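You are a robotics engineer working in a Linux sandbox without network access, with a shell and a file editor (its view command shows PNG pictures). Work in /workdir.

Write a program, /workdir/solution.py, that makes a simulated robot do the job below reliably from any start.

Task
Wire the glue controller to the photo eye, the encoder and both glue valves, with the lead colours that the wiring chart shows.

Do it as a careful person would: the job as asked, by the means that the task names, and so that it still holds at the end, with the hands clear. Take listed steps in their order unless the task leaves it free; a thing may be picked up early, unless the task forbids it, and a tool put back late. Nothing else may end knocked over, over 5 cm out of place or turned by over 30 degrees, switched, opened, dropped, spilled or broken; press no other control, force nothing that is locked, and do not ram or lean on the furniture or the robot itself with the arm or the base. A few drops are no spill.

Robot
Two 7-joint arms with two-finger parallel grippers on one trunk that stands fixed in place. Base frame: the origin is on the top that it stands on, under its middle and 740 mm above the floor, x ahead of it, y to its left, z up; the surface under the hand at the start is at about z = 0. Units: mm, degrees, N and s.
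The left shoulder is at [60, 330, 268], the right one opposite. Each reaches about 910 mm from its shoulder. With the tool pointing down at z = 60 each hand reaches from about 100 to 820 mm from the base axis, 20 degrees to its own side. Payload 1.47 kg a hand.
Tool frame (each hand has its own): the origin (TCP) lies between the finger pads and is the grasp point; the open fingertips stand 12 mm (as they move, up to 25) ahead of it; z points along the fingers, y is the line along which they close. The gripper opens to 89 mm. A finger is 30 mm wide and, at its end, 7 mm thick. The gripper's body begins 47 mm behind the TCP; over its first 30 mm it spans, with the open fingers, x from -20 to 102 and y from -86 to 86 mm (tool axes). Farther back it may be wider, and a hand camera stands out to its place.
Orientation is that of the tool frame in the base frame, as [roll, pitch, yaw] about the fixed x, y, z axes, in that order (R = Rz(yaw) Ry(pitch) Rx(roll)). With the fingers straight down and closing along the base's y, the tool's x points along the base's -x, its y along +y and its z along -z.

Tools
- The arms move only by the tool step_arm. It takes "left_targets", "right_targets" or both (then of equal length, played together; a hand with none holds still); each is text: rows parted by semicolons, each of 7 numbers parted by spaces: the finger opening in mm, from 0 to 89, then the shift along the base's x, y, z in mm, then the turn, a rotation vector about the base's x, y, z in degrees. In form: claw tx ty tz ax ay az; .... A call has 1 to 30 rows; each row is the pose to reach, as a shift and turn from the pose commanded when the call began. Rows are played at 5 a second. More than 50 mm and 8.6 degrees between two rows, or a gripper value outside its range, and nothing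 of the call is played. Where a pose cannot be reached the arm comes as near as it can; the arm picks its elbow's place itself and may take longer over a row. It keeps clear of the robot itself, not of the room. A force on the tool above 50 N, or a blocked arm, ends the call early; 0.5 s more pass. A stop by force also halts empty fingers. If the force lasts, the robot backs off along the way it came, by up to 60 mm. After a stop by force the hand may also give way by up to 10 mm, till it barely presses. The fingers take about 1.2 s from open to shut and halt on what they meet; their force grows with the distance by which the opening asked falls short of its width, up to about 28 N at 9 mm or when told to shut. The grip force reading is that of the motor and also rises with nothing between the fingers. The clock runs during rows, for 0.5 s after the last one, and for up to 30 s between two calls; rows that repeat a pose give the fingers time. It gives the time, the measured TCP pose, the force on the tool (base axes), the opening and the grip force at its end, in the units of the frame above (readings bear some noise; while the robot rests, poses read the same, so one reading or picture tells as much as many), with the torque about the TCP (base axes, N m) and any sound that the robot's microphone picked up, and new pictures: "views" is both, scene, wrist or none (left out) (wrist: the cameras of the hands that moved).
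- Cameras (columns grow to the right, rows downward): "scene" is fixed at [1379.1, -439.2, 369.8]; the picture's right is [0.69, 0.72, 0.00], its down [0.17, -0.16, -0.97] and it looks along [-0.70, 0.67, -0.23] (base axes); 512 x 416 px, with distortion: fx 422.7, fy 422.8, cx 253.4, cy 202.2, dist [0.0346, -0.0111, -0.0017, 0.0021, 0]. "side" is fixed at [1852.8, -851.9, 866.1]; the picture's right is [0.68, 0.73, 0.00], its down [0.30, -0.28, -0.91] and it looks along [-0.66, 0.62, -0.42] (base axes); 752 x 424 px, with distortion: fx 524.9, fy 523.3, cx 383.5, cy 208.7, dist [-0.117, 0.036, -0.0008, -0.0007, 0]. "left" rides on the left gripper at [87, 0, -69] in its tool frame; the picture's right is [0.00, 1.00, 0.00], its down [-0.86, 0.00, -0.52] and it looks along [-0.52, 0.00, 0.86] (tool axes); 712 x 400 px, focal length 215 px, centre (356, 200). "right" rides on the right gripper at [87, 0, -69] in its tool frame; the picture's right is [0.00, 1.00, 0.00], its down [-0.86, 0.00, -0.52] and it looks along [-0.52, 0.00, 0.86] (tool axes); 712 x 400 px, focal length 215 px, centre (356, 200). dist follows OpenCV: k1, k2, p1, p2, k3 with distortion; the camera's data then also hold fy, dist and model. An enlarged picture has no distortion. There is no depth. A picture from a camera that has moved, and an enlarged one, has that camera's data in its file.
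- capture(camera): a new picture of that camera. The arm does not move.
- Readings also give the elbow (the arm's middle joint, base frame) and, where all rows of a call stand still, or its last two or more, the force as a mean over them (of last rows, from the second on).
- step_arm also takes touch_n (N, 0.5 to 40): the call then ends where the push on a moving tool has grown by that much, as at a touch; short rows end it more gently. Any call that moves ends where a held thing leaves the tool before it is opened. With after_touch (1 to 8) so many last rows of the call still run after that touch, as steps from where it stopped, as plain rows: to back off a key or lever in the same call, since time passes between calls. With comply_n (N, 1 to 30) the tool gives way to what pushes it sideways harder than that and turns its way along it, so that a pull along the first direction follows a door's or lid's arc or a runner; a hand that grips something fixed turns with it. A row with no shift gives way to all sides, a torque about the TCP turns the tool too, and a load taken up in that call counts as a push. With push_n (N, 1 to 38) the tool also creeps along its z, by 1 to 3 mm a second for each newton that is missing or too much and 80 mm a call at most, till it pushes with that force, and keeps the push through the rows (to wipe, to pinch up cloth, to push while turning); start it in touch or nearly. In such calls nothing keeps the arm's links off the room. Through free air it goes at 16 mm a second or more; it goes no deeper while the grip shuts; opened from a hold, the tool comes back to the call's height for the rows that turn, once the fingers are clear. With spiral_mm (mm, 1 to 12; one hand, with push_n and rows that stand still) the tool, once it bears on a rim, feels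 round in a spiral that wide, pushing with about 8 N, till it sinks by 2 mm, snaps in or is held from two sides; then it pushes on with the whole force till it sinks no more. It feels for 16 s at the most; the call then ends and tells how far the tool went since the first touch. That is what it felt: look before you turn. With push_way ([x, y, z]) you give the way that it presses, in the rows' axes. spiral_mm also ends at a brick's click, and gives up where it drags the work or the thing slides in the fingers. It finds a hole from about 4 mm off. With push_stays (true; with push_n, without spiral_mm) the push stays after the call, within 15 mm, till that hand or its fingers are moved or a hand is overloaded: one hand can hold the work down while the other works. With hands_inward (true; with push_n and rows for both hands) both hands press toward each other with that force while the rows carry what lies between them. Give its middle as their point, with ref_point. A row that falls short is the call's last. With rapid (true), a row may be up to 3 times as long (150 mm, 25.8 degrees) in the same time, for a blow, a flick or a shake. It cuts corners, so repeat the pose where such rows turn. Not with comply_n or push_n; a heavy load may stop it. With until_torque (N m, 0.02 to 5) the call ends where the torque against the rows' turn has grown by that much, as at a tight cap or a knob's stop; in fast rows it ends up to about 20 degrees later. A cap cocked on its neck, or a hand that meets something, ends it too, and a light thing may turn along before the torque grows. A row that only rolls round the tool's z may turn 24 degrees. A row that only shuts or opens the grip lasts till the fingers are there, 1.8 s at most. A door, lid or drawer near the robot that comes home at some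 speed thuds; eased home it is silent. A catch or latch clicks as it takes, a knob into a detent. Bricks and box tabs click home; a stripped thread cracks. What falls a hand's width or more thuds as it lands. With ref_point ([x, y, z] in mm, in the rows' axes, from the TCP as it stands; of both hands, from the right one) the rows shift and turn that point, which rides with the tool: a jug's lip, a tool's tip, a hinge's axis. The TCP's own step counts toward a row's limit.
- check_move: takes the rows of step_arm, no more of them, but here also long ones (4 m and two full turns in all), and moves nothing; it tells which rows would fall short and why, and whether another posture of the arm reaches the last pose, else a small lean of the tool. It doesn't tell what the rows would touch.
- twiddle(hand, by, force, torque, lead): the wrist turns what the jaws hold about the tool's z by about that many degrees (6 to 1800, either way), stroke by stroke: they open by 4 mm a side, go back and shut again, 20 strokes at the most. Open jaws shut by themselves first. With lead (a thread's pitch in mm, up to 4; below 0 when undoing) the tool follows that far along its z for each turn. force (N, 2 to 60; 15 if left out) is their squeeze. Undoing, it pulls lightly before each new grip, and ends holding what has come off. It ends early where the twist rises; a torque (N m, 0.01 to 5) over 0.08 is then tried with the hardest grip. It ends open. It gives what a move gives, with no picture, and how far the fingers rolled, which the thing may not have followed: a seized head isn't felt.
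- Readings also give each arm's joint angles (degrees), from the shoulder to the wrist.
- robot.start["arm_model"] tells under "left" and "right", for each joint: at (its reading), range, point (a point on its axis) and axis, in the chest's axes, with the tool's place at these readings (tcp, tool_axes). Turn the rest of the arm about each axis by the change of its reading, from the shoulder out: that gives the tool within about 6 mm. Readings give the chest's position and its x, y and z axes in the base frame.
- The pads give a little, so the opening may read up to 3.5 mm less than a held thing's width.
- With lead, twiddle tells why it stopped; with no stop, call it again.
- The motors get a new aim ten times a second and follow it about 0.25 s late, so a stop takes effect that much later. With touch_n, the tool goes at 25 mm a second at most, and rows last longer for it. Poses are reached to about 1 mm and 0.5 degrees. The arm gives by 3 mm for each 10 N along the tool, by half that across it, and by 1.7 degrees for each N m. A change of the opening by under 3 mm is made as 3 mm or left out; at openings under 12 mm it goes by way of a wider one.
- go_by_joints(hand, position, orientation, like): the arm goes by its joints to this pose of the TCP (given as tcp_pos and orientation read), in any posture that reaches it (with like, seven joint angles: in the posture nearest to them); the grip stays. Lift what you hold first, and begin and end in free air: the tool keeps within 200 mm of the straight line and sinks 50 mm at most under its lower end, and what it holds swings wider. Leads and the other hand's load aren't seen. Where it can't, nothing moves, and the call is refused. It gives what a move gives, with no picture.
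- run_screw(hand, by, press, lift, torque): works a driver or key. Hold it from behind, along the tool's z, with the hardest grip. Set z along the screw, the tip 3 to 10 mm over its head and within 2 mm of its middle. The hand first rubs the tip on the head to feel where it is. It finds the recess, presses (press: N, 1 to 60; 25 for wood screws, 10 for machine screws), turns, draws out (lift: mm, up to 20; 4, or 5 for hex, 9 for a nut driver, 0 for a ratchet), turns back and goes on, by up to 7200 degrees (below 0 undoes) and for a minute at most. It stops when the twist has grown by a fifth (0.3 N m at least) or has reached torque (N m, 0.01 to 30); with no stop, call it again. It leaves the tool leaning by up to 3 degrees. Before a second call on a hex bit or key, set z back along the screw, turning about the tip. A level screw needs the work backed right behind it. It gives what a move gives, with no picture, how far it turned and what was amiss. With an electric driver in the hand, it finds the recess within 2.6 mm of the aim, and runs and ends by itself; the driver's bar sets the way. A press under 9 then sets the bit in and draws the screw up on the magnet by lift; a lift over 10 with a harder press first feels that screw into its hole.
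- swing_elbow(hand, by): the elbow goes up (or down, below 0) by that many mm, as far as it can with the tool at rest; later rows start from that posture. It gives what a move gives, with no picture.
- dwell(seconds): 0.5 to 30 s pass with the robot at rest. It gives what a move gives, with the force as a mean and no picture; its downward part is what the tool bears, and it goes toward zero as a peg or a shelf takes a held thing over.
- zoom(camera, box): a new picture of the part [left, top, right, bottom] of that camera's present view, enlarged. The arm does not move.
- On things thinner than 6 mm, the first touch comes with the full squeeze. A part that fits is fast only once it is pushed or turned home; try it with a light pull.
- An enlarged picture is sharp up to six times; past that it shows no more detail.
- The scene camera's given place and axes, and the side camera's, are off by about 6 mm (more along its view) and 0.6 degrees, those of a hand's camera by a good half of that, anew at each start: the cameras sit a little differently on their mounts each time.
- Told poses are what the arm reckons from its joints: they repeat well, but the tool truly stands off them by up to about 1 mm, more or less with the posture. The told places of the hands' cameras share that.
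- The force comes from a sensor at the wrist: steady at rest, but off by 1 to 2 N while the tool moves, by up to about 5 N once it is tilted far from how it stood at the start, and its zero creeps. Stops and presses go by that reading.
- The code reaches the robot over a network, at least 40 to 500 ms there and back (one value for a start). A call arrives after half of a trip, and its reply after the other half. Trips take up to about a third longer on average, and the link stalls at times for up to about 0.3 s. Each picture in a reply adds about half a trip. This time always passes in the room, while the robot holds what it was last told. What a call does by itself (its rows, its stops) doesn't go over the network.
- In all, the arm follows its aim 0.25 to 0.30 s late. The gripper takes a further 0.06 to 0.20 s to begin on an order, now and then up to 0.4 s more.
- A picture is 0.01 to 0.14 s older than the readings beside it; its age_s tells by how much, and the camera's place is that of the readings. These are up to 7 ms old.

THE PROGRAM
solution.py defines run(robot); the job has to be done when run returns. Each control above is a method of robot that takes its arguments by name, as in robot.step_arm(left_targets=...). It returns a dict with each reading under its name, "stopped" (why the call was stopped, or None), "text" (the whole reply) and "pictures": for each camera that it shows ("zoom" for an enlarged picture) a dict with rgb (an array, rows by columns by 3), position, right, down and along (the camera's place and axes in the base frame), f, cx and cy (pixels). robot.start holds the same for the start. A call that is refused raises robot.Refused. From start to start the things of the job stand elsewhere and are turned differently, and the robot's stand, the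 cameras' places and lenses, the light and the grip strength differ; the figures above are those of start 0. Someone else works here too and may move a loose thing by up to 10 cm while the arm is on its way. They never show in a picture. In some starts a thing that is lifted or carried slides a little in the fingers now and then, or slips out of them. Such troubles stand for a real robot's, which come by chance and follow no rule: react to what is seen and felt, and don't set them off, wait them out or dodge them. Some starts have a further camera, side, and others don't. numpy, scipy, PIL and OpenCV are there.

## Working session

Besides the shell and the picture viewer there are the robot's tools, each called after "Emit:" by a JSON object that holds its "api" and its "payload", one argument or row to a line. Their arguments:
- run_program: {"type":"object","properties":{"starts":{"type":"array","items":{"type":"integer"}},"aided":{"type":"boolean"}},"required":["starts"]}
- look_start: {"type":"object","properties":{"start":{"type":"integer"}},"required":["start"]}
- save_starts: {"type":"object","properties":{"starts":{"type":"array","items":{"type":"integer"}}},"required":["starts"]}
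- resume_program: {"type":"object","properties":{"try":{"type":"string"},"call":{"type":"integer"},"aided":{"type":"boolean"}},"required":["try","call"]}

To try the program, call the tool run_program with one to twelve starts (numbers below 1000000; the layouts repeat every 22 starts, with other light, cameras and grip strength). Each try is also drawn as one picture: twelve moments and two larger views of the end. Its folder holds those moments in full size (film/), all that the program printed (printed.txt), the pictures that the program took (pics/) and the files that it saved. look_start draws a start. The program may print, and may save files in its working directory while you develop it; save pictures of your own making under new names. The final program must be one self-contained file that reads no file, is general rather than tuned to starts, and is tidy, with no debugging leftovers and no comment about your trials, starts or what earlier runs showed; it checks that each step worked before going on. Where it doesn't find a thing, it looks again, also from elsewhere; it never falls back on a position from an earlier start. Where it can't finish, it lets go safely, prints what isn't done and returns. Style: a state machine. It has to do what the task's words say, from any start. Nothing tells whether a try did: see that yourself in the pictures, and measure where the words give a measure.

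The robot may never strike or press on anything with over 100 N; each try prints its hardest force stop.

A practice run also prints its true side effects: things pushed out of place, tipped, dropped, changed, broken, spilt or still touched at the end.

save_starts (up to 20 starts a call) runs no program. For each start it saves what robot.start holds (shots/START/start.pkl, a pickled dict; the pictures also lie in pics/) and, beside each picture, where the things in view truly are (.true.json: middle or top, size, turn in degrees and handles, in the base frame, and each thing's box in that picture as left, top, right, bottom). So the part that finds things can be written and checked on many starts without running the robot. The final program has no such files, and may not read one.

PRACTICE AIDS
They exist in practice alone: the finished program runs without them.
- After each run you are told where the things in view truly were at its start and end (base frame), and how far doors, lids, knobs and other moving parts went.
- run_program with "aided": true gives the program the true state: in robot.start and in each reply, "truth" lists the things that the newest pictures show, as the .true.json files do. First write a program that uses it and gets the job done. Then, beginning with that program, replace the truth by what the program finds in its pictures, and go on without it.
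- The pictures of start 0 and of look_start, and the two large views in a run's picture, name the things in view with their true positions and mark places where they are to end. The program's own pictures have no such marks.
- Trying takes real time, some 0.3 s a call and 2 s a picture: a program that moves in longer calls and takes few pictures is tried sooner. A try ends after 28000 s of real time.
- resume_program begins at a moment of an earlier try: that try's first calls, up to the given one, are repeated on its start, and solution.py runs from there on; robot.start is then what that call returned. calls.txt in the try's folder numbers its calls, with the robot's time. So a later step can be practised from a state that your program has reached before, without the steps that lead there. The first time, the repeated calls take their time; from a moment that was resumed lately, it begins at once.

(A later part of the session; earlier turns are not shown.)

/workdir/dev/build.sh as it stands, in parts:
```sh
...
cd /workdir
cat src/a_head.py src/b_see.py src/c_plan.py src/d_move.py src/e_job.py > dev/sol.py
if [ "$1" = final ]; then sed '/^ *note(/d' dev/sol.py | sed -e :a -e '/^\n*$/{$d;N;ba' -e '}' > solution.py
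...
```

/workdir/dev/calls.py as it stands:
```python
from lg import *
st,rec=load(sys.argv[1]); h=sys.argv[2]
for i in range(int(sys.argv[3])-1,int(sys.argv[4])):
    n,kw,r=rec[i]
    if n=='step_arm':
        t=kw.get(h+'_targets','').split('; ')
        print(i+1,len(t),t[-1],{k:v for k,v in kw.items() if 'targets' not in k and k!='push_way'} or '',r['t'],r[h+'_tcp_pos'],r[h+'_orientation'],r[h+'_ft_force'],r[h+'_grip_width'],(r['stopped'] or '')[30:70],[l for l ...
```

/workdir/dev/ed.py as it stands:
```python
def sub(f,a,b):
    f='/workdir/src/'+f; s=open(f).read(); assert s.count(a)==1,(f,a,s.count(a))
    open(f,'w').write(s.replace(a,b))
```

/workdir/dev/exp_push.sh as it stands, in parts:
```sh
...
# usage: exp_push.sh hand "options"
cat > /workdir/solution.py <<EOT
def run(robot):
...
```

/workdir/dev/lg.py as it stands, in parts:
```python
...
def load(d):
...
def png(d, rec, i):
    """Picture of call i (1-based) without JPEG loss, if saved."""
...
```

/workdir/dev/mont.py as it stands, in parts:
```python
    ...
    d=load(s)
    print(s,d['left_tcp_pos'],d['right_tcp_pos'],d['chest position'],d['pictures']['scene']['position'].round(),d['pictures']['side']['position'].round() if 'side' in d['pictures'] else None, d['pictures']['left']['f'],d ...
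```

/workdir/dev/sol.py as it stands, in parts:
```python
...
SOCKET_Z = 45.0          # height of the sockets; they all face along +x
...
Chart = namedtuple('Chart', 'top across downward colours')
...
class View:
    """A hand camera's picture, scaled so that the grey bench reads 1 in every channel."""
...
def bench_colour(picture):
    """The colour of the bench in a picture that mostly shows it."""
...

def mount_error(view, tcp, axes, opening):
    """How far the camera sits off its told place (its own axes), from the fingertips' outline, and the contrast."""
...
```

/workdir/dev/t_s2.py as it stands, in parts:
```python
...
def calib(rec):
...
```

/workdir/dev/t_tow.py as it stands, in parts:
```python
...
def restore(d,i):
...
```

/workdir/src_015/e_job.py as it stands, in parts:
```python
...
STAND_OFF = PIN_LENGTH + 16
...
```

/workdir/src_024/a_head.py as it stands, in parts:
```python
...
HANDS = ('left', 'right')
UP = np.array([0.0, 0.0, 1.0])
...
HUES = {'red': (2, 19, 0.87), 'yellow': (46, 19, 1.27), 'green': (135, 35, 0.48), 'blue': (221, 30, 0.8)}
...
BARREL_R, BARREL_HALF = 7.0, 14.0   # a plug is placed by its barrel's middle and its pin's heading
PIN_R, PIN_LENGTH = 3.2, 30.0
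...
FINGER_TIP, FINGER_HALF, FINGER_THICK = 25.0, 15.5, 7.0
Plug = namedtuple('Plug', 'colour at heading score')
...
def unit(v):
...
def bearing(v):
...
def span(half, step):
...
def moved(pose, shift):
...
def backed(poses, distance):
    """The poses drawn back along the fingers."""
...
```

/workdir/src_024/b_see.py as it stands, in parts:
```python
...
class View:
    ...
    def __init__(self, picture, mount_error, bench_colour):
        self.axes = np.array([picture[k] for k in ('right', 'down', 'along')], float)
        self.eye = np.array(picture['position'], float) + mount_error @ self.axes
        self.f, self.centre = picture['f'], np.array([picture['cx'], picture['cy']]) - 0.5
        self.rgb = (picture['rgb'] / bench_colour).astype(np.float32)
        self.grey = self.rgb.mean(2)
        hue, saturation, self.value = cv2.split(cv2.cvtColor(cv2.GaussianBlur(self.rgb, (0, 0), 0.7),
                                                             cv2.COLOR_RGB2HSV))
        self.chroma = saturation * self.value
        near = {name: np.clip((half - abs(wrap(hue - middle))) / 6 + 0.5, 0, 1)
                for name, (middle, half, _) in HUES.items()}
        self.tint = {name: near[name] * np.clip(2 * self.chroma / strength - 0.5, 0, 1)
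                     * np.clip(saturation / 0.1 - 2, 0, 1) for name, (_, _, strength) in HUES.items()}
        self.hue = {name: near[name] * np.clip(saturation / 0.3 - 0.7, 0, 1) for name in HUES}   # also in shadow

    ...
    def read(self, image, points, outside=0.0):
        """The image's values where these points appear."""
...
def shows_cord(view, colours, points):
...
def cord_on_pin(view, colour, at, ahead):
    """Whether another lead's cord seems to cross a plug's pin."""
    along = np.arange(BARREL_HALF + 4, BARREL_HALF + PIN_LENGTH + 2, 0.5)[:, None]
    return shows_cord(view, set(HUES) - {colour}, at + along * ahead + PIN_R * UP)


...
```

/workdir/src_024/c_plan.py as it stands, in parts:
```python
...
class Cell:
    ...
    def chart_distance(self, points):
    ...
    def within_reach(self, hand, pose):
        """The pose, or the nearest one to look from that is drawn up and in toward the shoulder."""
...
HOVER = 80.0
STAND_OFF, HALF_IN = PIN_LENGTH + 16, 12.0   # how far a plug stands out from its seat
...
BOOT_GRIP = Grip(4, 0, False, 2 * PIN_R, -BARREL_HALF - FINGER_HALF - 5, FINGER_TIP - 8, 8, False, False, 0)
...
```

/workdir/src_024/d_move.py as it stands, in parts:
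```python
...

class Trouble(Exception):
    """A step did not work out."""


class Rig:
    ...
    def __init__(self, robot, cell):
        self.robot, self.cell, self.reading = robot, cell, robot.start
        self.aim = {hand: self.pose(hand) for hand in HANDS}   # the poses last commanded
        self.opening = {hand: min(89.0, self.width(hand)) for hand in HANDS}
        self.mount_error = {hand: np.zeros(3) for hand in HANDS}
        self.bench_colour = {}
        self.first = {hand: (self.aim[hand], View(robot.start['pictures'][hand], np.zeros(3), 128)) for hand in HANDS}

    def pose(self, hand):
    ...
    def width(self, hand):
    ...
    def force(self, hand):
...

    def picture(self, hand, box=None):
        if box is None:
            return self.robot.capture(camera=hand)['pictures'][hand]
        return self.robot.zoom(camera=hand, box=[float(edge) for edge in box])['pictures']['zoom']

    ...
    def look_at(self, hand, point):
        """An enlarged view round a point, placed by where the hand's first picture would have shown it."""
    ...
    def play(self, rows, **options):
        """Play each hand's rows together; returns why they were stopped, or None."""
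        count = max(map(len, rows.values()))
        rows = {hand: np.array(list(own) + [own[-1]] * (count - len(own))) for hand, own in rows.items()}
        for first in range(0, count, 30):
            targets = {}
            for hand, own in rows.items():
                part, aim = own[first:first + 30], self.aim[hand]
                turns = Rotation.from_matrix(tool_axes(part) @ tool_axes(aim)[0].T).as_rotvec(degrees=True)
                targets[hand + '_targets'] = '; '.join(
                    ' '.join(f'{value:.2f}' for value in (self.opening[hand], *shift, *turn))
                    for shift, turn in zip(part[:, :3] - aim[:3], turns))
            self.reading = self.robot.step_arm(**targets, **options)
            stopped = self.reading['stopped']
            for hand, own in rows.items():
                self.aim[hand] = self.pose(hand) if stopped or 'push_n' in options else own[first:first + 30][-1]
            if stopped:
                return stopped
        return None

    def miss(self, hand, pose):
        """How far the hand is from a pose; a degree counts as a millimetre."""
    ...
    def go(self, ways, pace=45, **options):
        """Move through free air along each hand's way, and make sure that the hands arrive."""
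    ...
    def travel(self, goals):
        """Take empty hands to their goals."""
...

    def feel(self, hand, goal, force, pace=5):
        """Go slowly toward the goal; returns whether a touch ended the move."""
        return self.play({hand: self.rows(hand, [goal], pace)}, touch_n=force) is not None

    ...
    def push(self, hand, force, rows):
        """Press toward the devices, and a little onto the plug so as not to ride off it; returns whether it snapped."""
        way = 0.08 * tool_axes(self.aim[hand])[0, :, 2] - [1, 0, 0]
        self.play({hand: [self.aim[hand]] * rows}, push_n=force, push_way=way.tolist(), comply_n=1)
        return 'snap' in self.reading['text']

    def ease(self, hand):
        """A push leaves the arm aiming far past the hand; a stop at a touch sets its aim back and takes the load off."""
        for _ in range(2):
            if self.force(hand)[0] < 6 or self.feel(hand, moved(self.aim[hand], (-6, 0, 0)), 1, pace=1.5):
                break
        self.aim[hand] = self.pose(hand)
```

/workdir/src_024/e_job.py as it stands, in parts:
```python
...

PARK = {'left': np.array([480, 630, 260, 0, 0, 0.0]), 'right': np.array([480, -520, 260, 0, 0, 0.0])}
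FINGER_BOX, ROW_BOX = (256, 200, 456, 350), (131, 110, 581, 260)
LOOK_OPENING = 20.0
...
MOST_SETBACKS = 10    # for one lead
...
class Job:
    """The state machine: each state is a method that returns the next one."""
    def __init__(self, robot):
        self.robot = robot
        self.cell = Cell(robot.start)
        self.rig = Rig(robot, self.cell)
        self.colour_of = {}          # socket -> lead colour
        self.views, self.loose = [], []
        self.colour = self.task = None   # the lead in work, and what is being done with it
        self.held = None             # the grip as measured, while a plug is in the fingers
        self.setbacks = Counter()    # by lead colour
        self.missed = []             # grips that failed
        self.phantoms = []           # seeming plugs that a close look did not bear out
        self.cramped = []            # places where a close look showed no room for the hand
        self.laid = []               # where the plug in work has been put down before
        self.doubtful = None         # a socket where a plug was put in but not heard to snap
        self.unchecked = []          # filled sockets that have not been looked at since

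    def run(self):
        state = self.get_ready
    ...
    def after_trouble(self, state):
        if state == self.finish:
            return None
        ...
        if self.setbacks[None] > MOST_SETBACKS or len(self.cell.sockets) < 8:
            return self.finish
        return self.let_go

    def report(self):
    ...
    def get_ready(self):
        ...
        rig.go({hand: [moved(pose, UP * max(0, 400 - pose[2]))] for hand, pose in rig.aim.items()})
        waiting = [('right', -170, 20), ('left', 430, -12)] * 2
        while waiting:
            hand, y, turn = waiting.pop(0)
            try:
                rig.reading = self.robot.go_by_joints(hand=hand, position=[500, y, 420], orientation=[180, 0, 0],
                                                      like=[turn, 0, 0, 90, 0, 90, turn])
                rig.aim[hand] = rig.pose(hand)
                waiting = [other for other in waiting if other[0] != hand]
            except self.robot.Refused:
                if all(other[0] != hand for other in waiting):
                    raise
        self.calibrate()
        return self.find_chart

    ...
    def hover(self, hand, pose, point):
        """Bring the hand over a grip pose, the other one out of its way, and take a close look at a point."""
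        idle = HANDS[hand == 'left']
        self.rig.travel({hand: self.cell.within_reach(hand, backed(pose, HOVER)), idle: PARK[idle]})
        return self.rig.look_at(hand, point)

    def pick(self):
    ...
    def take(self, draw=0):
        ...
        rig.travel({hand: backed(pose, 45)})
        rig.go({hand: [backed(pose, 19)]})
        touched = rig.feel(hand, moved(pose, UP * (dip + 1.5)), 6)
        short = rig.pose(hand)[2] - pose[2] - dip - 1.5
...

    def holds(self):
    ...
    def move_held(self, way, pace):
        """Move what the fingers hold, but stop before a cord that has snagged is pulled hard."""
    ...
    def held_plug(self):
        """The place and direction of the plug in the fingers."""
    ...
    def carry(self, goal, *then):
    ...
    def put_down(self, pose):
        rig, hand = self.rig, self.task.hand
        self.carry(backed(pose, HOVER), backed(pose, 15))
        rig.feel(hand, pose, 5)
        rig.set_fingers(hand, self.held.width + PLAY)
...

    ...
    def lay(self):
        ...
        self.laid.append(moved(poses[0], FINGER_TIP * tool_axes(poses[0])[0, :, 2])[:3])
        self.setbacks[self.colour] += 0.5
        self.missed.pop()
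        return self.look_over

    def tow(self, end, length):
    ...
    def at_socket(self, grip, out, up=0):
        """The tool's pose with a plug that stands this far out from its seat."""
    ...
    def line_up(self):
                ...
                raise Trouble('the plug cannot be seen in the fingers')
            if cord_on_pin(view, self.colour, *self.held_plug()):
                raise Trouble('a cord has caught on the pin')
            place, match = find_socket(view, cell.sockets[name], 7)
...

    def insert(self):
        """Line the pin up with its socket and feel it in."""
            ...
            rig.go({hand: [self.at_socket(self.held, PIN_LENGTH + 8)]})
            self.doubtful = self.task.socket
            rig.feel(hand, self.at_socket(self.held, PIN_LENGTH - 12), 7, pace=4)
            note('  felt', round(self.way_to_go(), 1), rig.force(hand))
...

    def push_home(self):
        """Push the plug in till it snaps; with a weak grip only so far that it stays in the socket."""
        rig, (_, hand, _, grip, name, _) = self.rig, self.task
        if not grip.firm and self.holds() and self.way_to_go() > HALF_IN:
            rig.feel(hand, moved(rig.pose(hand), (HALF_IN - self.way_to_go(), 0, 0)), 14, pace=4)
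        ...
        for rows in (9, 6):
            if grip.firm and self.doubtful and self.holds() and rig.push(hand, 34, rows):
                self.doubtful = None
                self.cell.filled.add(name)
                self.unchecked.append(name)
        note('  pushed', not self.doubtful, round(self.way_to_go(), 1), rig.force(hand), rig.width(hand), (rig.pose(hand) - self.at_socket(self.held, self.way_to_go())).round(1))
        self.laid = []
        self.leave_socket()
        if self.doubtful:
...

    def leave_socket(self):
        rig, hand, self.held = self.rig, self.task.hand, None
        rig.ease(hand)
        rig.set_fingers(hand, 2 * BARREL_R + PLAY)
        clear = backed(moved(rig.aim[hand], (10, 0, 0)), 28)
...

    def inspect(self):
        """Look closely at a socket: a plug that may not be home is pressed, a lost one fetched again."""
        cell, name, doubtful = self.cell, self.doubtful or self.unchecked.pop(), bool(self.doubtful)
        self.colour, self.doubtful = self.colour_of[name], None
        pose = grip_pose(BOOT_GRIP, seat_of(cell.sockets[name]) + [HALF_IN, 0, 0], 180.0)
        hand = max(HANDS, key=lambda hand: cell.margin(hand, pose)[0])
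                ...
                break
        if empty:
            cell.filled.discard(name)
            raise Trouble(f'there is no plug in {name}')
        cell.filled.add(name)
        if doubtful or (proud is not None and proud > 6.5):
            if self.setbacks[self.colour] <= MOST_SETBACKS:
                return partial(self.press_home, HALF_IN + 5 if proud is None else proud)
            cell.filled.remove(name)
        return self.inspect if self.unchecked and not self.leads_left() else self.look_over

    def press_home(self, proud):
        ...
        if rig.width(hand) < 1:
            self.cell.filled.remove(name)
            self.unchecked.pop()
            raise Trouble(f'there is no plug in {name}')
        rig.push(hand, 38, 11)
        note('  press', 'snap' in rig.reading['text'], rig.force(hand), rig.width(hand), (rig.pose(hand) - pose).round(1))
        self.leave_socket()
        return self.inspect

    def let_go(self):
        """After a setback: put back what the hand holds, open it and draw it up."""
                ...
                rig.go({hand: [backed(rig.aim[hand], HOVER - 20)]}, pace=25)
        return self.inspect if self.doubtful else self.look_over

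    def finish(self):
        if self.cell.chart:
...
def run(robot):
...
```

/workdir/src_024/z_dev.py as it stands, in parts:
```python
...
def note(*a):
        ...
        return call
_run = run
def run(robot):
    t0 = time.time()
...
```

```bash
cd /workdir; cat > /tmp/p1.py <<'EOF'
import sys; sys.path.insert(0,'dev')
from ed import sub
# --- seeing
sub('b_see.py', """        hue, saturation, self.value = cv2.split(cv2.cvtColor(cv2.GaussianBlur(self.rgb, (0, 0), 0.7),
                                                             cv2.COLOR_RGB2HSV))
        self.chroma = saturation * self.value
""", """        hue, saturation, value = cv2.split(cv2.cvtColor(cv2.GaussianBlur(self.rgb, (0, 0), 0.7), cv2.COLOR_RGB2HSV))
        self.saturation, self.value, self.chroma = saturation, value, saturation * value
""")
sub('b_see.py', '''    """Whether another lead's cord seems to cross a plug's pin."""
    along = np.arange(BARREL_HALF + 4, BARREL_HALF + PIN_LENGTH + 2, 0.5)[:, None]
    return shows_cord(view, set(HUES) - {colour}, at + along * ahead + PIN_R * UP)
''', '''    """Whether a cord seems to cross a plug's pin; its own colour has to be too pure for a reflection of the barrel."""
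    top = at + np.arange(BARREL_HALF + 4, BARREL_HALF + PIN_LENGTH + 2, 0.5)[:, None] * ahead + PIN_R * UP
    purity, aside = view.saturation * (view.hue[colour] > 0.5), 2 * unit(np.cross(view.eye - at, ahead))
    on_pin = np.min([view.read(purity, top[12:] + way * aside) for way in (-1, 0, 1)], axis=0)
    on_barrel = np.median(view.read(view.saturation, at + span(8, 1)[:, None] * ahead + BARREL_R * UP))
    return shows_cord(view, set(HUES) - {colour}, top) or (on_pin > 0.9 * on_barrel).sum() > 4
''')
# --- moving
sub('d_move.py', """        self.bench_colour = {}
""", """        self.bench_colour = {}
        self.snapped = False   # set whenever a snap is heard
""")
sub('d_move.py', """    def picture(self, hand, box=None):""", '''    def twist(self, hand):
        """How far the upper arm is turned about itself; it is near zero with the elbow up."""
        return abs(self.reading[hand + '_joint angles'][2])

    def picture(self, hand, box=None):''')
sub('d_move.py', """            stopped = self.reading['stopped']
""", """            self.snapped |= 'snap' in self.reading['text']
            stopped = self.reading['stopped']
""")
sub('d_move.py', """    def feel(self, hand, goal, force, pace=5):""", '''    def go_home(self, hand):
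        """Go by the joints to the home pose, into the posture with the elbow up."""
        turn = bearing(HOME[hand][:3] - self.cell.shoulder[hand]) * (-1 if hand == 'left' else 1)
        self.reading = self.robot.go_by_joints(hand=hand, position=HOME[hand][:3].tolist(), orientation=[180, 0, 0],
                                               like=[turn, 0, 0, 90, 0, 90, turn])
        self.aim[hand] = self.pose(hand)

    def raise_elbow(self, hand):
        """Swing an elbow that has drifted aside back up, if it is near the chart."""
        if self.twist(hand) > 8 and self.cell.chart_distance(np.array(self.reading[hand + '_elbow'])) < 180:
            note('  swing from', self.reading[hand + '_joint angles'])
            self.reading = self.robot.swing_elbow(hand=hand, by=80)
            note('  swing to', self.reading[hand + '_joint angles'], self.miss(hand, self.aim[hand]).round(1))

    def feel(self, hand, goal, force, pace=5):''')
sub('d_move.py', '''        """Press toward the devices, and a little onto the plug so as not to ride off it; returns whether it snapped."""''',
 '''        """Press toward the devices, and a little onto the plug so as not to ride off it."""''')
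sub('d_move.py', """        return 'snap' in self.reading['text']

""", "\n")
sub('d_move.py', '''    def ease(self, hand):
        """A push leaves the arm aiming far past the hand; a stop at a touch sets its aim back and takes the load off."""
        for _ in range(2):
            if self.force(hand)[0] < 6 or self.feel(hand, moved(self.aim[hand], (-6, 0, 0)), 1, pace=1.5):
''', '''    def ease(self, hand, extra):
        """A push leaves the arm aiming far past the hand; pressing on to a touch sets its aim back and unloads it."""
        for _ in range(2):
            if self.force(hand)[0] < 6 or self.feel(hand, moved(self.aim[hand], (-6, 0, 0)), extra, pace=1.5):
''')
sub('d_move.py', '''class Trouble(Exception):''', '''HOME = {'left': np.array([500, 430, 420, 0, 0, 0.0]), 'right': np.array([500, -170, 420, 0, 0, 0.0])}
PARK = {'left': np.array([480, 630, 260, 0, 0, 0.0]), 'right': np.array([480, -520, 260, 0, 0, 0.0])}


class Trouble(Exception):''')
# --- job
sub('e_job.py', """PARK = {'left': np.array([480, 630, 260, 0, 0, 0.0]), 'right': np.array([480, -520, 260, 0, 0, 0.0])}
""", "")
sub('e_job.py', """        waiting = [('right', -170, 20), ('left', 430, -12)] * 2
        while waiting:
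            hand, y, turn = waiting.pop(0)
            try:
                rig.reading = self.robot.go_by_joints(hand=hand, position=[500, y, 420], orientation=[180, 0, 0],
                                                      like=[turn, 0, 0, 90, 0, 90, turn])
                rig.aim[hand] = rig.pose(hand)
                waiting = [other for other in waiting if other[0] != hand]
            except self.robot.Refused:
                if all(other[0] != hand for other in waiting):
                    raise
""", """        waiting = ['right', 'left'] * 2   # one arm may have to wait till the other is out of its way
        while waiting:
            hand = waiting.pop(0)
            try:
                rig.go_home(hand)
                waiting = [other for other in waiting if other != hand]
            except self.robot.Refused:
                if hand not in waiting:
                    raise
""")
sub('e_job.py', """        idle = HANDS[hand == 'left']
        self.rig.travel({hand: self.cell.within_reach(hand, backed(pose, HOVER)), idle: PARK[idle]})
        return self.rig.look_at(hand, point)
""", """        rig, idle = self.rig, HANDS[hand == 'left']
        if rig.twist(hand) > 55:
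            note('  home from', rig.reading[hand + '_joint angles'])
            rig.travel({hand: HOME[hand], idle: PARK[idle]})
            rig.go_home(hand)
        rig.travel({hand: self.cell.within_reach(hand, backed(pose, HOVER)), idle: PARK[idle]})
        return rig.look_at(hand, point)
""")
sub('e_job.py', """        rig.go({hand: [backed(pose, 19)]})
""", """        rig.raise_elbow(hand)
        rig.go({hand: [backed(pose, 19)]})
        if 'leant' in rig.reading['text']:
            raise Trouble('the arm touches something')
""")
sub('e_job.py', """        self.carry(backed(pose, HOVER), backed(pose, 15))
""", """        self.carry(backed(pose, HOVER), backed(pose, 45))
        rig.raise_elbow(hand)
        self.move_held([backed(pose, 15)], 32)
""")
sub('e_job.py', """        self.doubtful = None         # a socket where a plug was put in but not heard to snap
""", """        self.doubtful = None         # a socket where a plug was put in but not heard to snap
        self.presses = 0             # how often that plug has been pressed since
        self.snags = Counter()       # by socket: how often a cord was seen on the pin
""")
sub('e_job.py', """            return self.finish
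        return self.let_go
""", """            return self.finish
        return self.let_go
""")
sub('e_job.py', """            if cord_on_pin(view, self.colour, *self.held_plug()):
                raise Trouble""", """            if self.snags[name] < 3 and cord_on_pin(view, self.colour, *self.held_plug()):
                self.snags[name] += 1
                raise Trouble""")
sub('e_job.py', """            self.doubtful = self.task.socket
""", """            self.doubtful, self.presses, rig.snapped = self.task.socket, 0, False
""")
sub('e_job.py', """        rig, (_, hand, _, grip, name, _) = self.rig, self.task
        if not grip.firm and""", """        rig, hand, grip = self.rig, self.task.hand, self.task.grip
        if not grip.firm and""")
sub('e_job.py', """            if grip.firm and self.doubtful and self.holds() and rig.push(hand, 34, rows):
                self.doubtful = None
                self.cell.filled.add(name)
                self.unchecked.append(name)
        note('  pushed', not self.doubtful,""", """            if grip.firm and not rig.snapped and self.holds():
                rig.push(hand, 34, rows)
        note('  pushed', rig.snapped,""")
sub('e_job.py', """        self.laid = []
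        self.leave_socket()
""", """        self.laid = []
        rig.ease(hand, 1)
        self.leave_socket()
""")
sub('e_job.py', """        rig, hand, self.held = self.rig, self.task.hand, None
        rig.ease(hand)
""", """        rig, hand, name, self.held = self.rig, self.task.hand, self.task.socket, None
        if rig.snapped or not self.doubtful:
            self.doubtful = None
            self.cell.filled.add(name)
            self.unchecked.append(name)
""")
sub('e_job.py', """        cell, name, doubtful = self.cell, self.doubtful or self.unchecked.pop(), bool(self.doubtful)
        self.colour, self.doubtful = self.colour_of[name], None
""", """        cell, name = self.cell, self.doubtful or self.unchecked.pop()
        self.colour = self.colour_of[name]
""")
sub('e_job.py', """        if empty:
            cell.filled.discard(name)
            raise Trouble(f'there is no plug in {name}')
        cell.filled.add(name)
        if doubtful or (proud is not None and proud > 6.5):
            if self.setbacks[self.colour] <= MOST_SETBACKS:
                return partial(self.press_home, HALF_IN + 5 if proud is None else proud)
            cell.filled.remove(name)
        return""", """        if empty:
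            self.count_open(name)
            raise Trouble(f'there is no plug in {name}')
        cell.filled.add(name)
        if self.doubtful or (proud is not None and proud > 6.5):
            if self.setbacks[self.colour] <= MOST_SETBACKS:
                return partial(self.press_home, HALF_IN + 5 if proud is None else proud)
            self.count_open(name)
        return""")
sub('e_job.py', """    def inspect(self):""", """    def count_open(self, socket):
        self.cell.filled.discard(socket)
        self.doubtful = None

    def inspect(self):""")
sub('e_job.py', """        self.unchecked.append(name)
        self.setbacks[self.colour] += 0.5
        pose = self.at_socket(BOOT_GRIP, proud)
""", """        self.setbacks[self.colour] += 0.5
        self.presses += 1
        pose = self.at_socket(BOOT_GRIP, proud)
""")
sub('e_job.py', """            self.cell.filled.remove(name)
            self.unchecked.pop()
            raise Trouble(f'there is no plug in {name}')
        rig.push(hand, 38, 11)
        note('  press', 'snap' in rig.reading['text'], rig.force(hand), rig.width(hand), (rig.pose(hand) - pose).round(1))
        self.leave_socket()
        return self.inspect
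""", '''            self.count_open(name)
            raise Trouble(f'there is no plug in {name}')
        rig.push(hand, 38, 11)
        note('  press', rig.snapped, rig.force(hand), rig.width(hand), (rig.pose(hand) - pose).round(1))
        rig.ease(hand, 1 if rig.snapped else 4)
        if self.doubtful and not rig.snapped and self.presses > 1:
            return self.unplug
        self.leave_socket()
        return self.inspect

    def unplug(self):
        """Draw out, by its boot, a plug that will not go home, to put it down and begin again."""
        rig, hand, name = self.rig, self.task.hand, self.task.socket
        self.held = BOOT_GRIP._replace(width=rig.width(hand), along=-BARREL_HALF - FINGER_HALF)
        if rig.feel(hand, moved(self.at_socket(self.held, STAND_OFF), 3 * UP), 25, pace=4) or not self.holds():
            self.leave_socket()
            raise Trouble(f'the plug is stuck in {name}')
        note('  unplugged', rig.width(hand), rig.force(hand))
        self.count_open(name)
        at = self.held_plug()[0] * [1, 1, 0] + (20, 0, BARREL_R)
        self.task = self.task._replace(plug=Plug(self.colour, at, 180.0, 0))
        self.missed.append(self.task)
        return self.lay
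''')
sub('e_job.py', """        return self.inspect if self.doubtful else self.look_over

    def finish""", """        if self.doubtful and self.setbacks[self.colour] > MOST_SETBACKS:
            self.count_open(self.doubtful)
        return self.inspect if self.doubtful else self.look_over

    def finish""")
EOF
python3 /tmp/p1.py && sh dev/build.sh; grep -n "\[19[0-9]\]\|\[2[0-9][0-9]\]" runs/024_start45/notes.txt | head -3; grep -n "ENCODER" runs/024_start45/notes.txt | cut -c1-200; sed -n 8,45p runs/024_start45/notes.txt | cut -c1-200; cat dev/replay.py
```

```text
74:[196] loose 2 r(712,277,-96|1.8) b(808,158,104|1.7) b(754,144,105|1.6)
75:[198] pick left red [711.6 278.3   7. ] -99 GLUE 1 0.0 (4, -8, False, 14.0) 1.2
76:[204]   down False -0.1 [-0.2  0.1  0.4]
7:[11] PRINT chart: SPEED - green - ENCODER
8:[14] {'GLUE 1': [566.7, 67.4], 'TRIGGER': [566.7, 121.4], 'GLUE 2': [566.7, 175.4], 'SPEED': [566.7, 229.4], 'VALVE A': [566.5, 365.3], 'PHOTO EYE': [567.8, -196.9], 'VALVE B': [568.0, -67.2], 'ENCO
36:[82] pick left green [685.  264.5   7. ] -155 ENCODER 0.0 (10, 0, False, 14.0) 1.6
43:[99] inspect ENCODER 4.800000000000104 0.15
46:[108] inspect ENCODER 4.800000000000104 0.14
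111:[287] inspect ENCODER 4.400000000000105 0.03
[14] {'GLUE 1': [566.7, 67.4], 'TRIGGER': [566.7, 121.4], 'GLUE 2': [566.7, 175.4], 'SPEED': [566.7, 229.4], 'VALVE A': [566.5, 365.3], 'PHOTO EYE': [567.8, -196.9], 'VALVE B': [568.0, -67.2], 'ENCODE
[17] bench (array([ 476.7, -452. ]), array([876., 748.]))
[17] loose 2 y(671,20,102|1.6) y(726,33,104|1.6) g(687,272,-122|1.7) g(638,300,-122|1.4) r(692,154,-61|1.8) r(643,126,-61|1.8) b(808,158,105|1.7) b(755,144,105|1.6)
[19] pick right yellow [670.3  19.    7. ] 104 PHOTO EYE 0.0 (4, 0, False, 14.0) 0.4
[27]   down False -0.3 [ 0.1 -0.4  0.6]
[28]   closed [ 0.3 -0.3  0.5] 13.7 [-0.9  0.1 -0. ] 
[31]   in hand [-1.5  2.5]
[31]   socket [-0.2  0.2] 0.86
[33]   felt 18.4 [ 3.  -0.6 -0.8]
[34]   pushed True -1.5 [28.1 -0.8  0.7] 13.7 [-1.5 -0.1  1.2 -0.2  4.3  0.4]
[40] loose 2 y(730,6,113|1.6) g(686,272,-121|1.7) g(638,300,-122|1.4) r(691,153,-61|1.8) r(643,125,-61|1.8) b(808,158,104|1.7) b(754,144,105|1.6)
[42] pick right yellow [729.9   5.6   7. ] 110 TRIGGER -22.0 (4, -8, False, 14.0) 1.8
[46]   down False 0.7 [-0.2  0.1  0.2]
[47]   closed [-0.2  0.   0.2] 14.0 [ 0.3  0.4 -0.1] 
[50]   in hand [-3.   2.5]
[50]   socket [2.4 0. ] 0.82
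[52]   felt 23.5 [ 0.7 -1.1 -0.6]
[53]   pushed True 3.6 [35.9  8.6 -3.8] 14.0 [-1.1 -0.8  1.1 -0.4  3.   0.3]
[59] loose 2 g(687,272,-121|1.7) g(638,300,-121|1.4) r(692,154,-61|1.8) r(643,126,-57|1.8) b(808,158,105|1.6) b(754,144,103|1.6)
[61] pick left green [634.6 304.5   7. ] -121 SPEED 0.0 (4, 0, False, 14.0) 4.4
[63] pick left green [634.3 304.3   7. ] -122 SPEED 0.0 (4, 0, False, 14.0) 4.6
[67]   down False 0.8 [-0.5  0.   4.6]
[68]   closed [ 0.9 -1.4  4.4] 14.0 [ 1.4 -1.4  1.8] 
[71]   in hand [-3.2  3.5]
[71]   socket [0.7 1.9] 0.71
[73]   felt 18.6 [ 3.  -0.9 -1.1]
[74]   pushed True -0.5 [30.5 -0.4 -1.7] 13.7 [-1.5 -0.3  0.  -0.   4.  -0.3]
[80] loose 2 g(687,260,-156|1.6) r(596,73,-92|1.8) r(636,69,-81|1.7) b(808,158,104|1.7) b(755,145,102|1.7)
[82] pick left green [685.  264.5   7. ] -155 ENCODER 0.0 (10, 0, False, 14.0) 1.6
[86]   down False 0.2 [ 0.  -0.2  1.1]
[87]   closed [-0.1 -0.3  0.6] 14.0 [ 0.  -0.2  0.3] DRAW
[90]   in hand [3.4 0. ]
[90]   socket [-0.2  0.2] 0.69
[92]   felt 21.6 [ 6.1  0.1 -1.6]
[94]   pushed False -4.4 [31.5  0.3  1.4] 13.7 [-1.6 -1.1  1.3 -0.4  4.3  0.4]
[99] inspect ENCODER 4.800000000000104 0.15
[102]   on boot 5.6 [ 0.8 -0.5 -0.2]
[103]   press False [34.1 -0.5  1. ] 7.5 [-11.1  -1.6   3.1  -1.1   9.3   1.1]
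"""Offline smoke test: feed recorded pictures to the planner."""
from lg import *
import sol
from t_s2 import calib
st,rec=load('014_start0'); C=calib(rec)
st=dict(st)
class R: start=st; Refused=ValueError
j=sol.Job(R); c=j.cell
c.sockets={n:np.array([566.5,y,45]) for n,y in zip(['PHOTO EYE','VALVE B','GLUE 1','TRIGGER','GLUE 2','SPEED','VALVE A','ENCODER'],[-195,-65,69,123,177,231,365,494.])}
f=sol.level(np.array(10.)); c.chart=sol.Chart(np.array([270,14,265.]),np.cross(sol.UP,f),f*.5-sol.UP*.866,None)
for names,col in zip(sol.ROWS,('red','yellow','blue','green')): j.colour_of.update(dict.fromkeys(names,col))
j.views=[sol.View(png('014_start0',rec,i+1),*C[rec[i][1]['camera']]) for i in (15,16)]
c.bench=sol.bench_extent(j.views)
j.loose=[p for col in sol.HUES for p in sol.distinct([p for v in j.views for p in sol.find_plugs(v,col,*c.bench) if not c.hides(v.eye,p.at)])[:2]]
import time
for col in sol.HUES:
    j.colour=col; t=time.process_time()
    for plug in (min((p for p in j.loose if p.colour==col),key=lambda p:p.at[0]),None):
        try:
            r=j.plan_tow(plug); print(col,plug and plug.at.round(),j.task.hand,j.task.plug.at.round(),j.task.plug.heading,r.args,round(time.process_time()-t,1))
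        except sol.Trouble as e: print(col,e)
j.plan(); print(j.task)
print(c.within_reach('left',np.array([640,580,185,0,-5,0.])))
for n in c.sockets:
    for h in sol.HANDS:
        if sol.serves(c,h,n,4):
            j.task=sol.Task(0,h,None,None,n,True); p=sol.backed(j.at_socket(sol.BOOT_GRIP,-8),80); print(n,h,(c.within_reach(h,p)-p).round()[:3],c.margin(h,j.at_socket(sol.BOOT_GRIP,0),sol.hand_outline(8)).round())
```

```bash
cd /workdir; cat > /tmp/p2.py <<'EOF'
import sys; sys.path.insert(0,'dev')
from ed import sub
sub('e_job.py', "        if rig.feel(hand, moved(self.at_socket(self.held, STAND_OFF), 3 * UP), 25, pace=4) or not self.holds():",
 "        if rig.feel(hand, moved(rig.aim[hand], (STAND_OFF, 0, 0)), 25, pace=4) or not self.holds():")
EOF
python3 /tmp/p2.py; sh dev/build.sh; grep -n "def calib" -A14 dev/t_s2.py
cat > dev/mkres.py <<'EOF'
"""mkres.py RUN call survey_call 'python setup; state=...' : builds solution.py that resumes the job there."""
from lg import *
import sol, t_tow, os
from t_s2 import calib
d,call,sv,setup=sys.argv[1],int(sys.argv[2]),int(sys.argv[3]),sys.argv[4]
j=t_tow.restore(d,sv); st,rec=load(d); C=calib(rec)
data=dict(start=dict(st,pictures={k:dict(p,rgb=cv2.imdecode(p['rgb'],1)) for k,p in st['pictures'].items()}),
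  sockets=j.cell.sockets,chart=tuple(j.cell.chart),bench=j.cell.bench,filled=j.cell.filled,colour_of=j.colour_of,C=C,
  views=[(png(d,rec,k+1),rec[k][1]['camera']) for k in (sv-2,sv-1)],loose=[tuple(p) for p in j.loose])
last=[r for n,kw,r in rec[:call] if 'left_tcp_pos' in r][-1]; data['last']={k:v for k,v in last.items() if k!='pictures'}
import base64,zlib
blob=base64.b85encode(zlib.compress(pickle.dumps(data))).decode()
src=open('/workdir/solution.py').read().replace("_run = run\n", f'''
import base64, zlib
def _run(robot):
    D = pickle.loads(zlib.decompress(base64.b85decode({blob!r})))
    real = robot.start; robot.start = D['start']
    j = Job(robot); c, rig = j.cell, j.rig
    c.sockets, c.chart, c.bench, c.filled, j.colour_of = D['sockets'], Chart(*D['chart']), D['bench'], D['filled'], D['colour_of']
    rig.reading = D['last']
    for h in HANDS:
        rig.mount_error[h], rig.bench_colour[h] = D['C'][h]; rig.aim[h] = rig.pose(h); rig.opening[h] = min(89, rig.width(h))
    j.views = [View(p, *D['C'][h]) for p, h in D['views']]; j.loose = [Plug(*p) for p in D['loose']]
    {setup}
    j.get_ready = state
    j.run()
''')
open('/workdir/solution.py','w').write(src)
EOF
python3 dev/mkres.py 024_start45 97 80 "j.doubtful='ENCODER'; j.colour='green'; j.setbacks.update(red=20,blue=20); state=j.inspect"; sed -n 93,100p runs/024_start45/calls.txt; ls -la solution.py
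```

```text
4:def calib(rec):
5-    last=None; out={}
6-    for i,(n,kw,r) in enumerate(rec[:22]):
7-        if n=='step_arm': last=r
8-        if n=='capture': bc=sol.bench_colour(pic(r))
9-        if n=='zoom' and kw['box'][0]==276:
10-            hand=kw['camera']; p=pic(r); tcp,ax=pose(last,hand); w=last[hand+'_grip_width']
11-            e,c=sol.mount_error(sol.View(p,np.zeros(3),bc),tcp,ax,w)
12-            out[hand]=(e,bc)
13-    return out
14-if __name__=='__main__':
15-  ims=[]
16-  for s in (0,3,4,12):
17-    st,rec=load(f'014_start{s}'); C=calib(rec)
18-    for i,(n,kw,r) in enumerate(rec[:24]):
93 162.2 s step_arm
94 164.0 s step_arm
95 165.1 s step_arm
96 166.3 s step_arm
97 167.7 s step_arm
98 169.3 s step_arm
99 169.3 s zoom
100 170.4 s step_arm
-rw-r--r-- 1 agent agent 3676799 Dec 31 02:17 solution.py
```

Emit:
{"api": "resume_program", "payload": {
  "try": "024_start45",
  "call": 97
}}

```text
start 45: the program ran to its end; ended at 238 s after 49 calls; force stops 0; side effects: none; picture: runs/026_start45/film.png
truly, at the start (base frame, mm): yellow lead middle [738.0, -140.0, 3.0]; yellow plug middle [667.0, 32.0, 7.0], turned -134.0 degrees; yellow plug middle [722.0, 45.0, 7.0], turned 12.0 degrees; green lead middle [749.0, 439.0, 3.0]; green plug middle [630.0, 295.0, 7.0], turned -34.0 degrees; green plug middle [678.0, 266.0, 7.0], turned 158.0 degrees; red lead middle [609.0, 295.0, 31.0]; red plug middle [648.0, 118.0, 7.0], turned -149.0 degrees; red plug middle [696.0, 146.0, 7.0], turned -149.0 degrees; blue lead middle [824.0, -15.0, 3.0]; blue plug middle [751.0, 156.0, 7.0], turned 12.0 degrees; blue plug middle [805.0, 170.0, 7.0], turned -37.0 degrees; wiring chart middle [288.0, 101.0, 133.0], turned 90.0 degrees
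truly, at the end (base frame, mm): yellow lead middle [732.0, -39.0, 18.0]; yellow plug middle [569.0, -195.0, 45.0], turned -89.0 degrees; yellow plug middle [569.0, 123.0, 45.0], turned -90.0 degrees; green lead middle [641.0, 429.0, 17.0]; green plug middle [569.0, 231.0, 45.0], turned -91.0 degrees; green plug middle [569.0, 495.0, 45.0], turned 90.0 degrees; red lead middle [623.0, 263.0, 3.0]; red plug middle [590.0, 75.0, 7.0], turned -13.0 degrees; red plug middle [644.0, 90.0, 7.0], turned 3.0 degrees; blue lead middle [823.0, -15.0, 3.0]; blue plug middle [751.0, 156.0, 7.0], turned 12.0 degrees; blue plug middle [805.0, 170.0, 7.0], turned -99.0 degrees
Setback: the plug is stuck in ENCODER
Setback: there is no plug in ENCODER
Not done: GLUE 1 to VALVE A, GLUE 2 to VALVE B
```

```bash
cd /workdir; cat runs/026_start45/notes.txt | cut -c1-200; cd dev; python3 calls.py 026_start45 left 1 28 | cut -c1-260
```

```text
[2] inspect ENCODER 4.400000000000105 0.16
[5]   on boot 6.0 [ 0.4 -0.3 -0.2]
[6]   press False [35.7  0.4  0.1] 7.5 [-10.8  -1.6   3.1  -1.2   9.3   1.2]
[11] inspect ENCODER 4.400000000000105 0.17
[14]   on boot 6.0 [-0.4 -0.6 -0.2]
[15]   press False [35.4  0.2 -0.2] 7.5 [-10.9  -1.3   3.3  -0.9   9.1   0.9]
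[19] PRINT Setback: the plug is stuck in ENCODER
[21] inspect ENCODER None 0.91
[21] PRINT Setback: there is no plug in ENCODER
[24] loose 2 g(626,466,-180|1.7)
[26] pick left green [626.3 465.5   7. ] -180 ENCODER 0.0 (4, 0, False, 14.0) 0.4
[30]   down False 0.3 [-0.6  0.2  0. ]
[31]   closed [-0.4  0.3  0.5] 13.7 [ 0.1 -0.9 -0.2] 
[34]   in hand [-2.  0.]
[34]   socket [-0.9  0.2] 0.85
[36]   felt 20.6 [ 5.5  0.1 -2.3]
[37]   pushed True -1.5 [30.6  1.7 -3.8] 13.7 [-1.2 -0.9  1.2 -0.3  3.5  0.4]
[40] loose 0
[42] inspect ENCODER 1.2000000000001165 0.4
[44] inspect PHOTO EYE 2.0000000000001137 0.05
[46] inspect TRIGGER 2.4000000000001123 -0.06
[48] inspect SPEED 2.0000000000001137 0.43
[48] loose 0
[49] PRINT Not done: GLUE 1 to VALVE A, GLUE 2 to VALVE B
[49] real 166
1 1 26.00 2.28 1.60 2.61 -0.40 -1.70 0.43  169.7 [612.7, 495.4, 144.4] [-180.0, 4.2, -0.1] [-0.3, -0.4, 0.0] 25.6  
3 2 26.00 6.82 0.00 -59.81 -0.00 0.00 -0.00  171.0 [619.3, 495.3, 83.8] [-179.9, 3.9, -0.1] [-0.3, -0.3, 0.0] 25.6  
4 5 26.00 0.00 0.00 -22.00 0.00 0.00 0.00 {'touch_n': 8} 172.6 [619.0, 495.3, 62.0] [-179.9, 4.0, -0.1] [-0.1, 0.0, 0.2] 25.6  
5 1 0.00 0.00 0.00 0.00 0.00 0.00 0.00  173.9 [619.3, 494.8, 61.8] [-180.0, 4.0, 0.0] [0.1, -1.9, 0.3] 6.0  
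6 11 0.00 0.00 0.00 0.00 0.00 0.00 0.00 {'push_n': 38, 'comply_n': 1} 176.7 [608.1, 493.5, 65.1] [-178.7, -5.3, -1.3] [35.7, 0.4, 0.1] 7.5  
7 5 0.00 -6.00 0.00 0.00 -0.00 0.00 0.00 {'touch_n': 4} 178.0 [608.1, 493.7, 65.2] [-178.6, -5.6, -1.3] [1.3, -0.7, -0.3] 7.5 the force on the tool changed by as much 
8 1 26.00 0.00 0.00 0.00 0.00 0.00 0.00  179.4 [608.1, 493.7, 65.1] [-178.6, -5.6, -1.3] [0.2, 0.1, -0.2] 26.4  
9 4 26.00 15.25 -0.62 74.86 -0.00 0.00 0.00  180.8 [623.1, 492.4, 140.9] [-178.6, -5.7, -1.4] [0.0, -0.2, -0.1] 26.4  
10 2 26.00 -11.27 2.02 3.75 -1.29 9.62 1.28  181.8 [611.7, 495.1, 143.5] [179.9, 4.0, 0.1] [-0.1, 0.2, -0.2] 26.4  
12 2 26.00 6.82 0.00 -59.81 -0.00 0.00 -0.00  182.9 [618.8, 495.8, 84.1] [179.9, 4.0, 0.1] [0.1, -0.2, 0.3] 26.4  
13 5 26.00 0.00 0.00 -22.00 0.00 0.00 0.00 {'touch_n': 8} 184.5 [618.6, 494.8, 61.8] [179.9, 4.0, 0.1] [-0.5, 0.1, 0.0] 26.4  
14 1 0.00 0.00 0.00 0.00 0.00 0.00 0.00  185.8 [618.5, 494.5, 61.8] [179.8, 4.0, 0.1] [-0.3, -0.9, 0.2] 6.0  
15 11 0.00 0.00 0.00 0.00 0.00 0.00 0.00 {'push_n': 38, 'comply_n': 1} 188.6 [608.0, 493.8, 65.3] [-179.0, -5.1, -0.9] [35.4, 0.2, -0.2] 7.5  
16 5 0.00 -6.00 0.00 0.00 -0.00 0.00 0.00 {'touch_n': 4} 190.0 [607.9, 493.8, 65.4] [-178.9, -5.5, -1.0] [0.9, 0.1, -0.3] 7.5 the force on the tool changed by as much 
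17 12 0.00 46.00 0.00 0.00 0.00 0.00 -0.00 {'touch_n': 25} 193.0 [653.8, 493.9, 65.9] [-178.9, -5.4, -0.9] [-0.2, -0.3, -0.1] 3.2  
18 1 26.00 0.00 0.00 0.00 0.00 0.00 0.00  194.3 [653.9, 493.8, 66.1] [-179.0, -5.4, -0.9] [0.1, 0.0, 0.1] 26.0  
19 4 26.00 15.31 -0.49 74.87 -0.00 -0.00 0.00  195.7 [668.7, 492.7, 139.5] [-179.0, -5.4, -0.9] [-0.2, 0.0, -0.3] 26.0  
20 2 26.00 -57.13 1.79 3.54 -1.02 9.51 0.98  196.7 [611.7, 494.6, 143.9] [-180.0, 4.0, 0.1] [-0.6, 0.0, -0.2] 26.0  
22 10 20.00 24.62 -96.36 106.19 -0.00 -26.00 -0.00  199.6 [636.6, 398.7, 250.3] [179.9, -21.9, 0.2] [0.4, -0.1, -0.5] 20.0  
25 10 26.00 5.63 67.76 -144.37 0.00 26.00 0.00  203.6 [642.3, 466.8, 105.4] [179.9, 4.1, 0.0] [-0.2, 0.1, -0.2] 26.0  
27 1 26.00 -1.70 -1.00 -34.91 0.00 0.00 0.00  205.6 [640.7, 465.1, 70.7] [179.9, 4.1, 0.0] [-0.4, -0.1, 0.0] 26.0  
28 1 26.00 -1.81 0.00 -25.94 -0.00 0.00 -0.00  207.2 [639.0, 464.8, 44.8] [179.9, 4.1, 0.0] [-0.2, -0.1, 0.0] 26.0  
```

View /workdir/runs/026_start45/film.png

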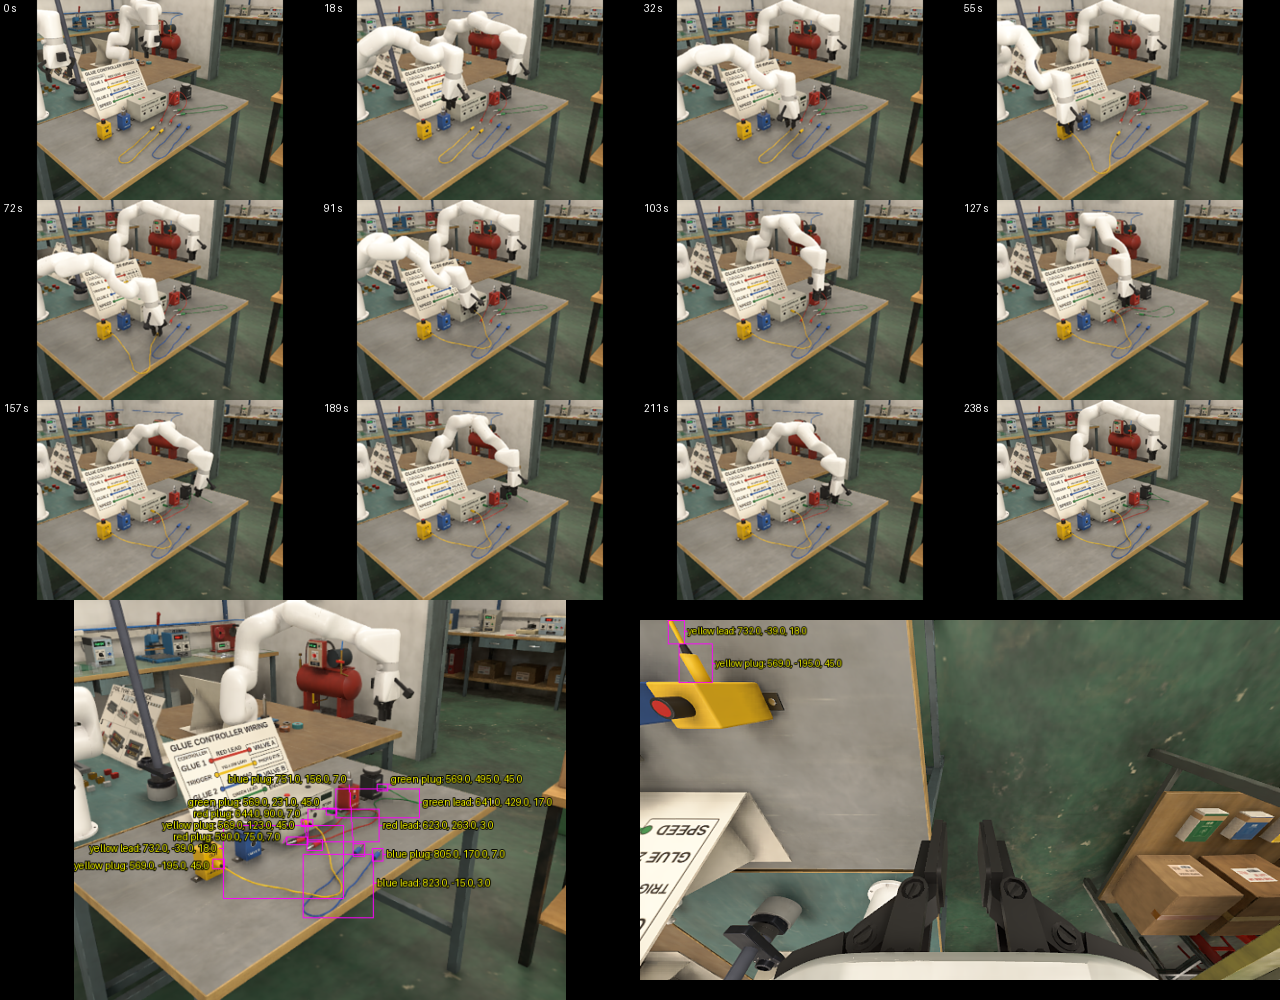

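```bash
cd /workdir; python3 - <<'EOF'
import re
f='src/e_job.py'; s=open(f).read()
a=s.index('    def unplug(self):'); b=s.index('    def let_go(self):')
s=s[:a]+'''    def unplug(self):
        """Draw out, by its boot, a plug that will not go home, and put it down to begin again."""
        rig, hand = self.rig, self.task.hand
        if not rig.feel(hand, moved(rig.aim[hand], (STAND_OFF + 25, 0, 0)), 25, pace=4):
            rig.feel(hand, moved(rig.aim[hand], (0, 0, BARREL_R - SOCKET_Z)), 5)
        note('  unplugged', rig.width(hand), rig.force(hand))
        self.leave_socket()
        return self.inspect

'''+s[b:]
open(f,'w').write(s)
EOF
grep -n "STOPPED\|Setback" runs/024_start53/notes.txt runs/024_start47/notes.txt | cut -c1-200; cat dev/t_touch.py | head -40
```

```text
runs/024_start53/notes.txt:12:[24] PRINT Setback: the fingers came down on something
runs/024_start47/notes.txt:28:[66] PRINT Setback: the fingers came down on something
runs/024_start47/notes.txt:66:[161] STOPPED stopped in row 4 (left hand): it sank and bears again, or is held from two sides; the commanded pose is now the measured one
import sys; sys.path.insert(0,'dev')
from lg import *
import sol
np.set_printoptions(suppress=True,precision=2)
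st,rec=load('018_start33')
for i,h in ((22,'left'),(32,'right'),(41,'right')):
    a,b=rec[i-2][2],rec[i-1][2]
    p,ax=pose(b,h)
    print(i,p,b[h+'_orientation'],b[h+'_ft_force'],b[h+'_moment'],'before',a[h+'_ft_force'],a[h+'_moment'], b['stopped'][:90])
    F=np.array(b[h+'_ft_force'])-a[h+'_ft_force']; M=np.array(b[h+'_moment'])-a[h+'_moment']
    r=np.cross(F,M)/(F@F)*1000
    for t in np.arange(0,200,30):
        q=r+t*F/np.linalg.norm(F); print('   base',(p+q).round(),'tool',(q@ax).round())
```

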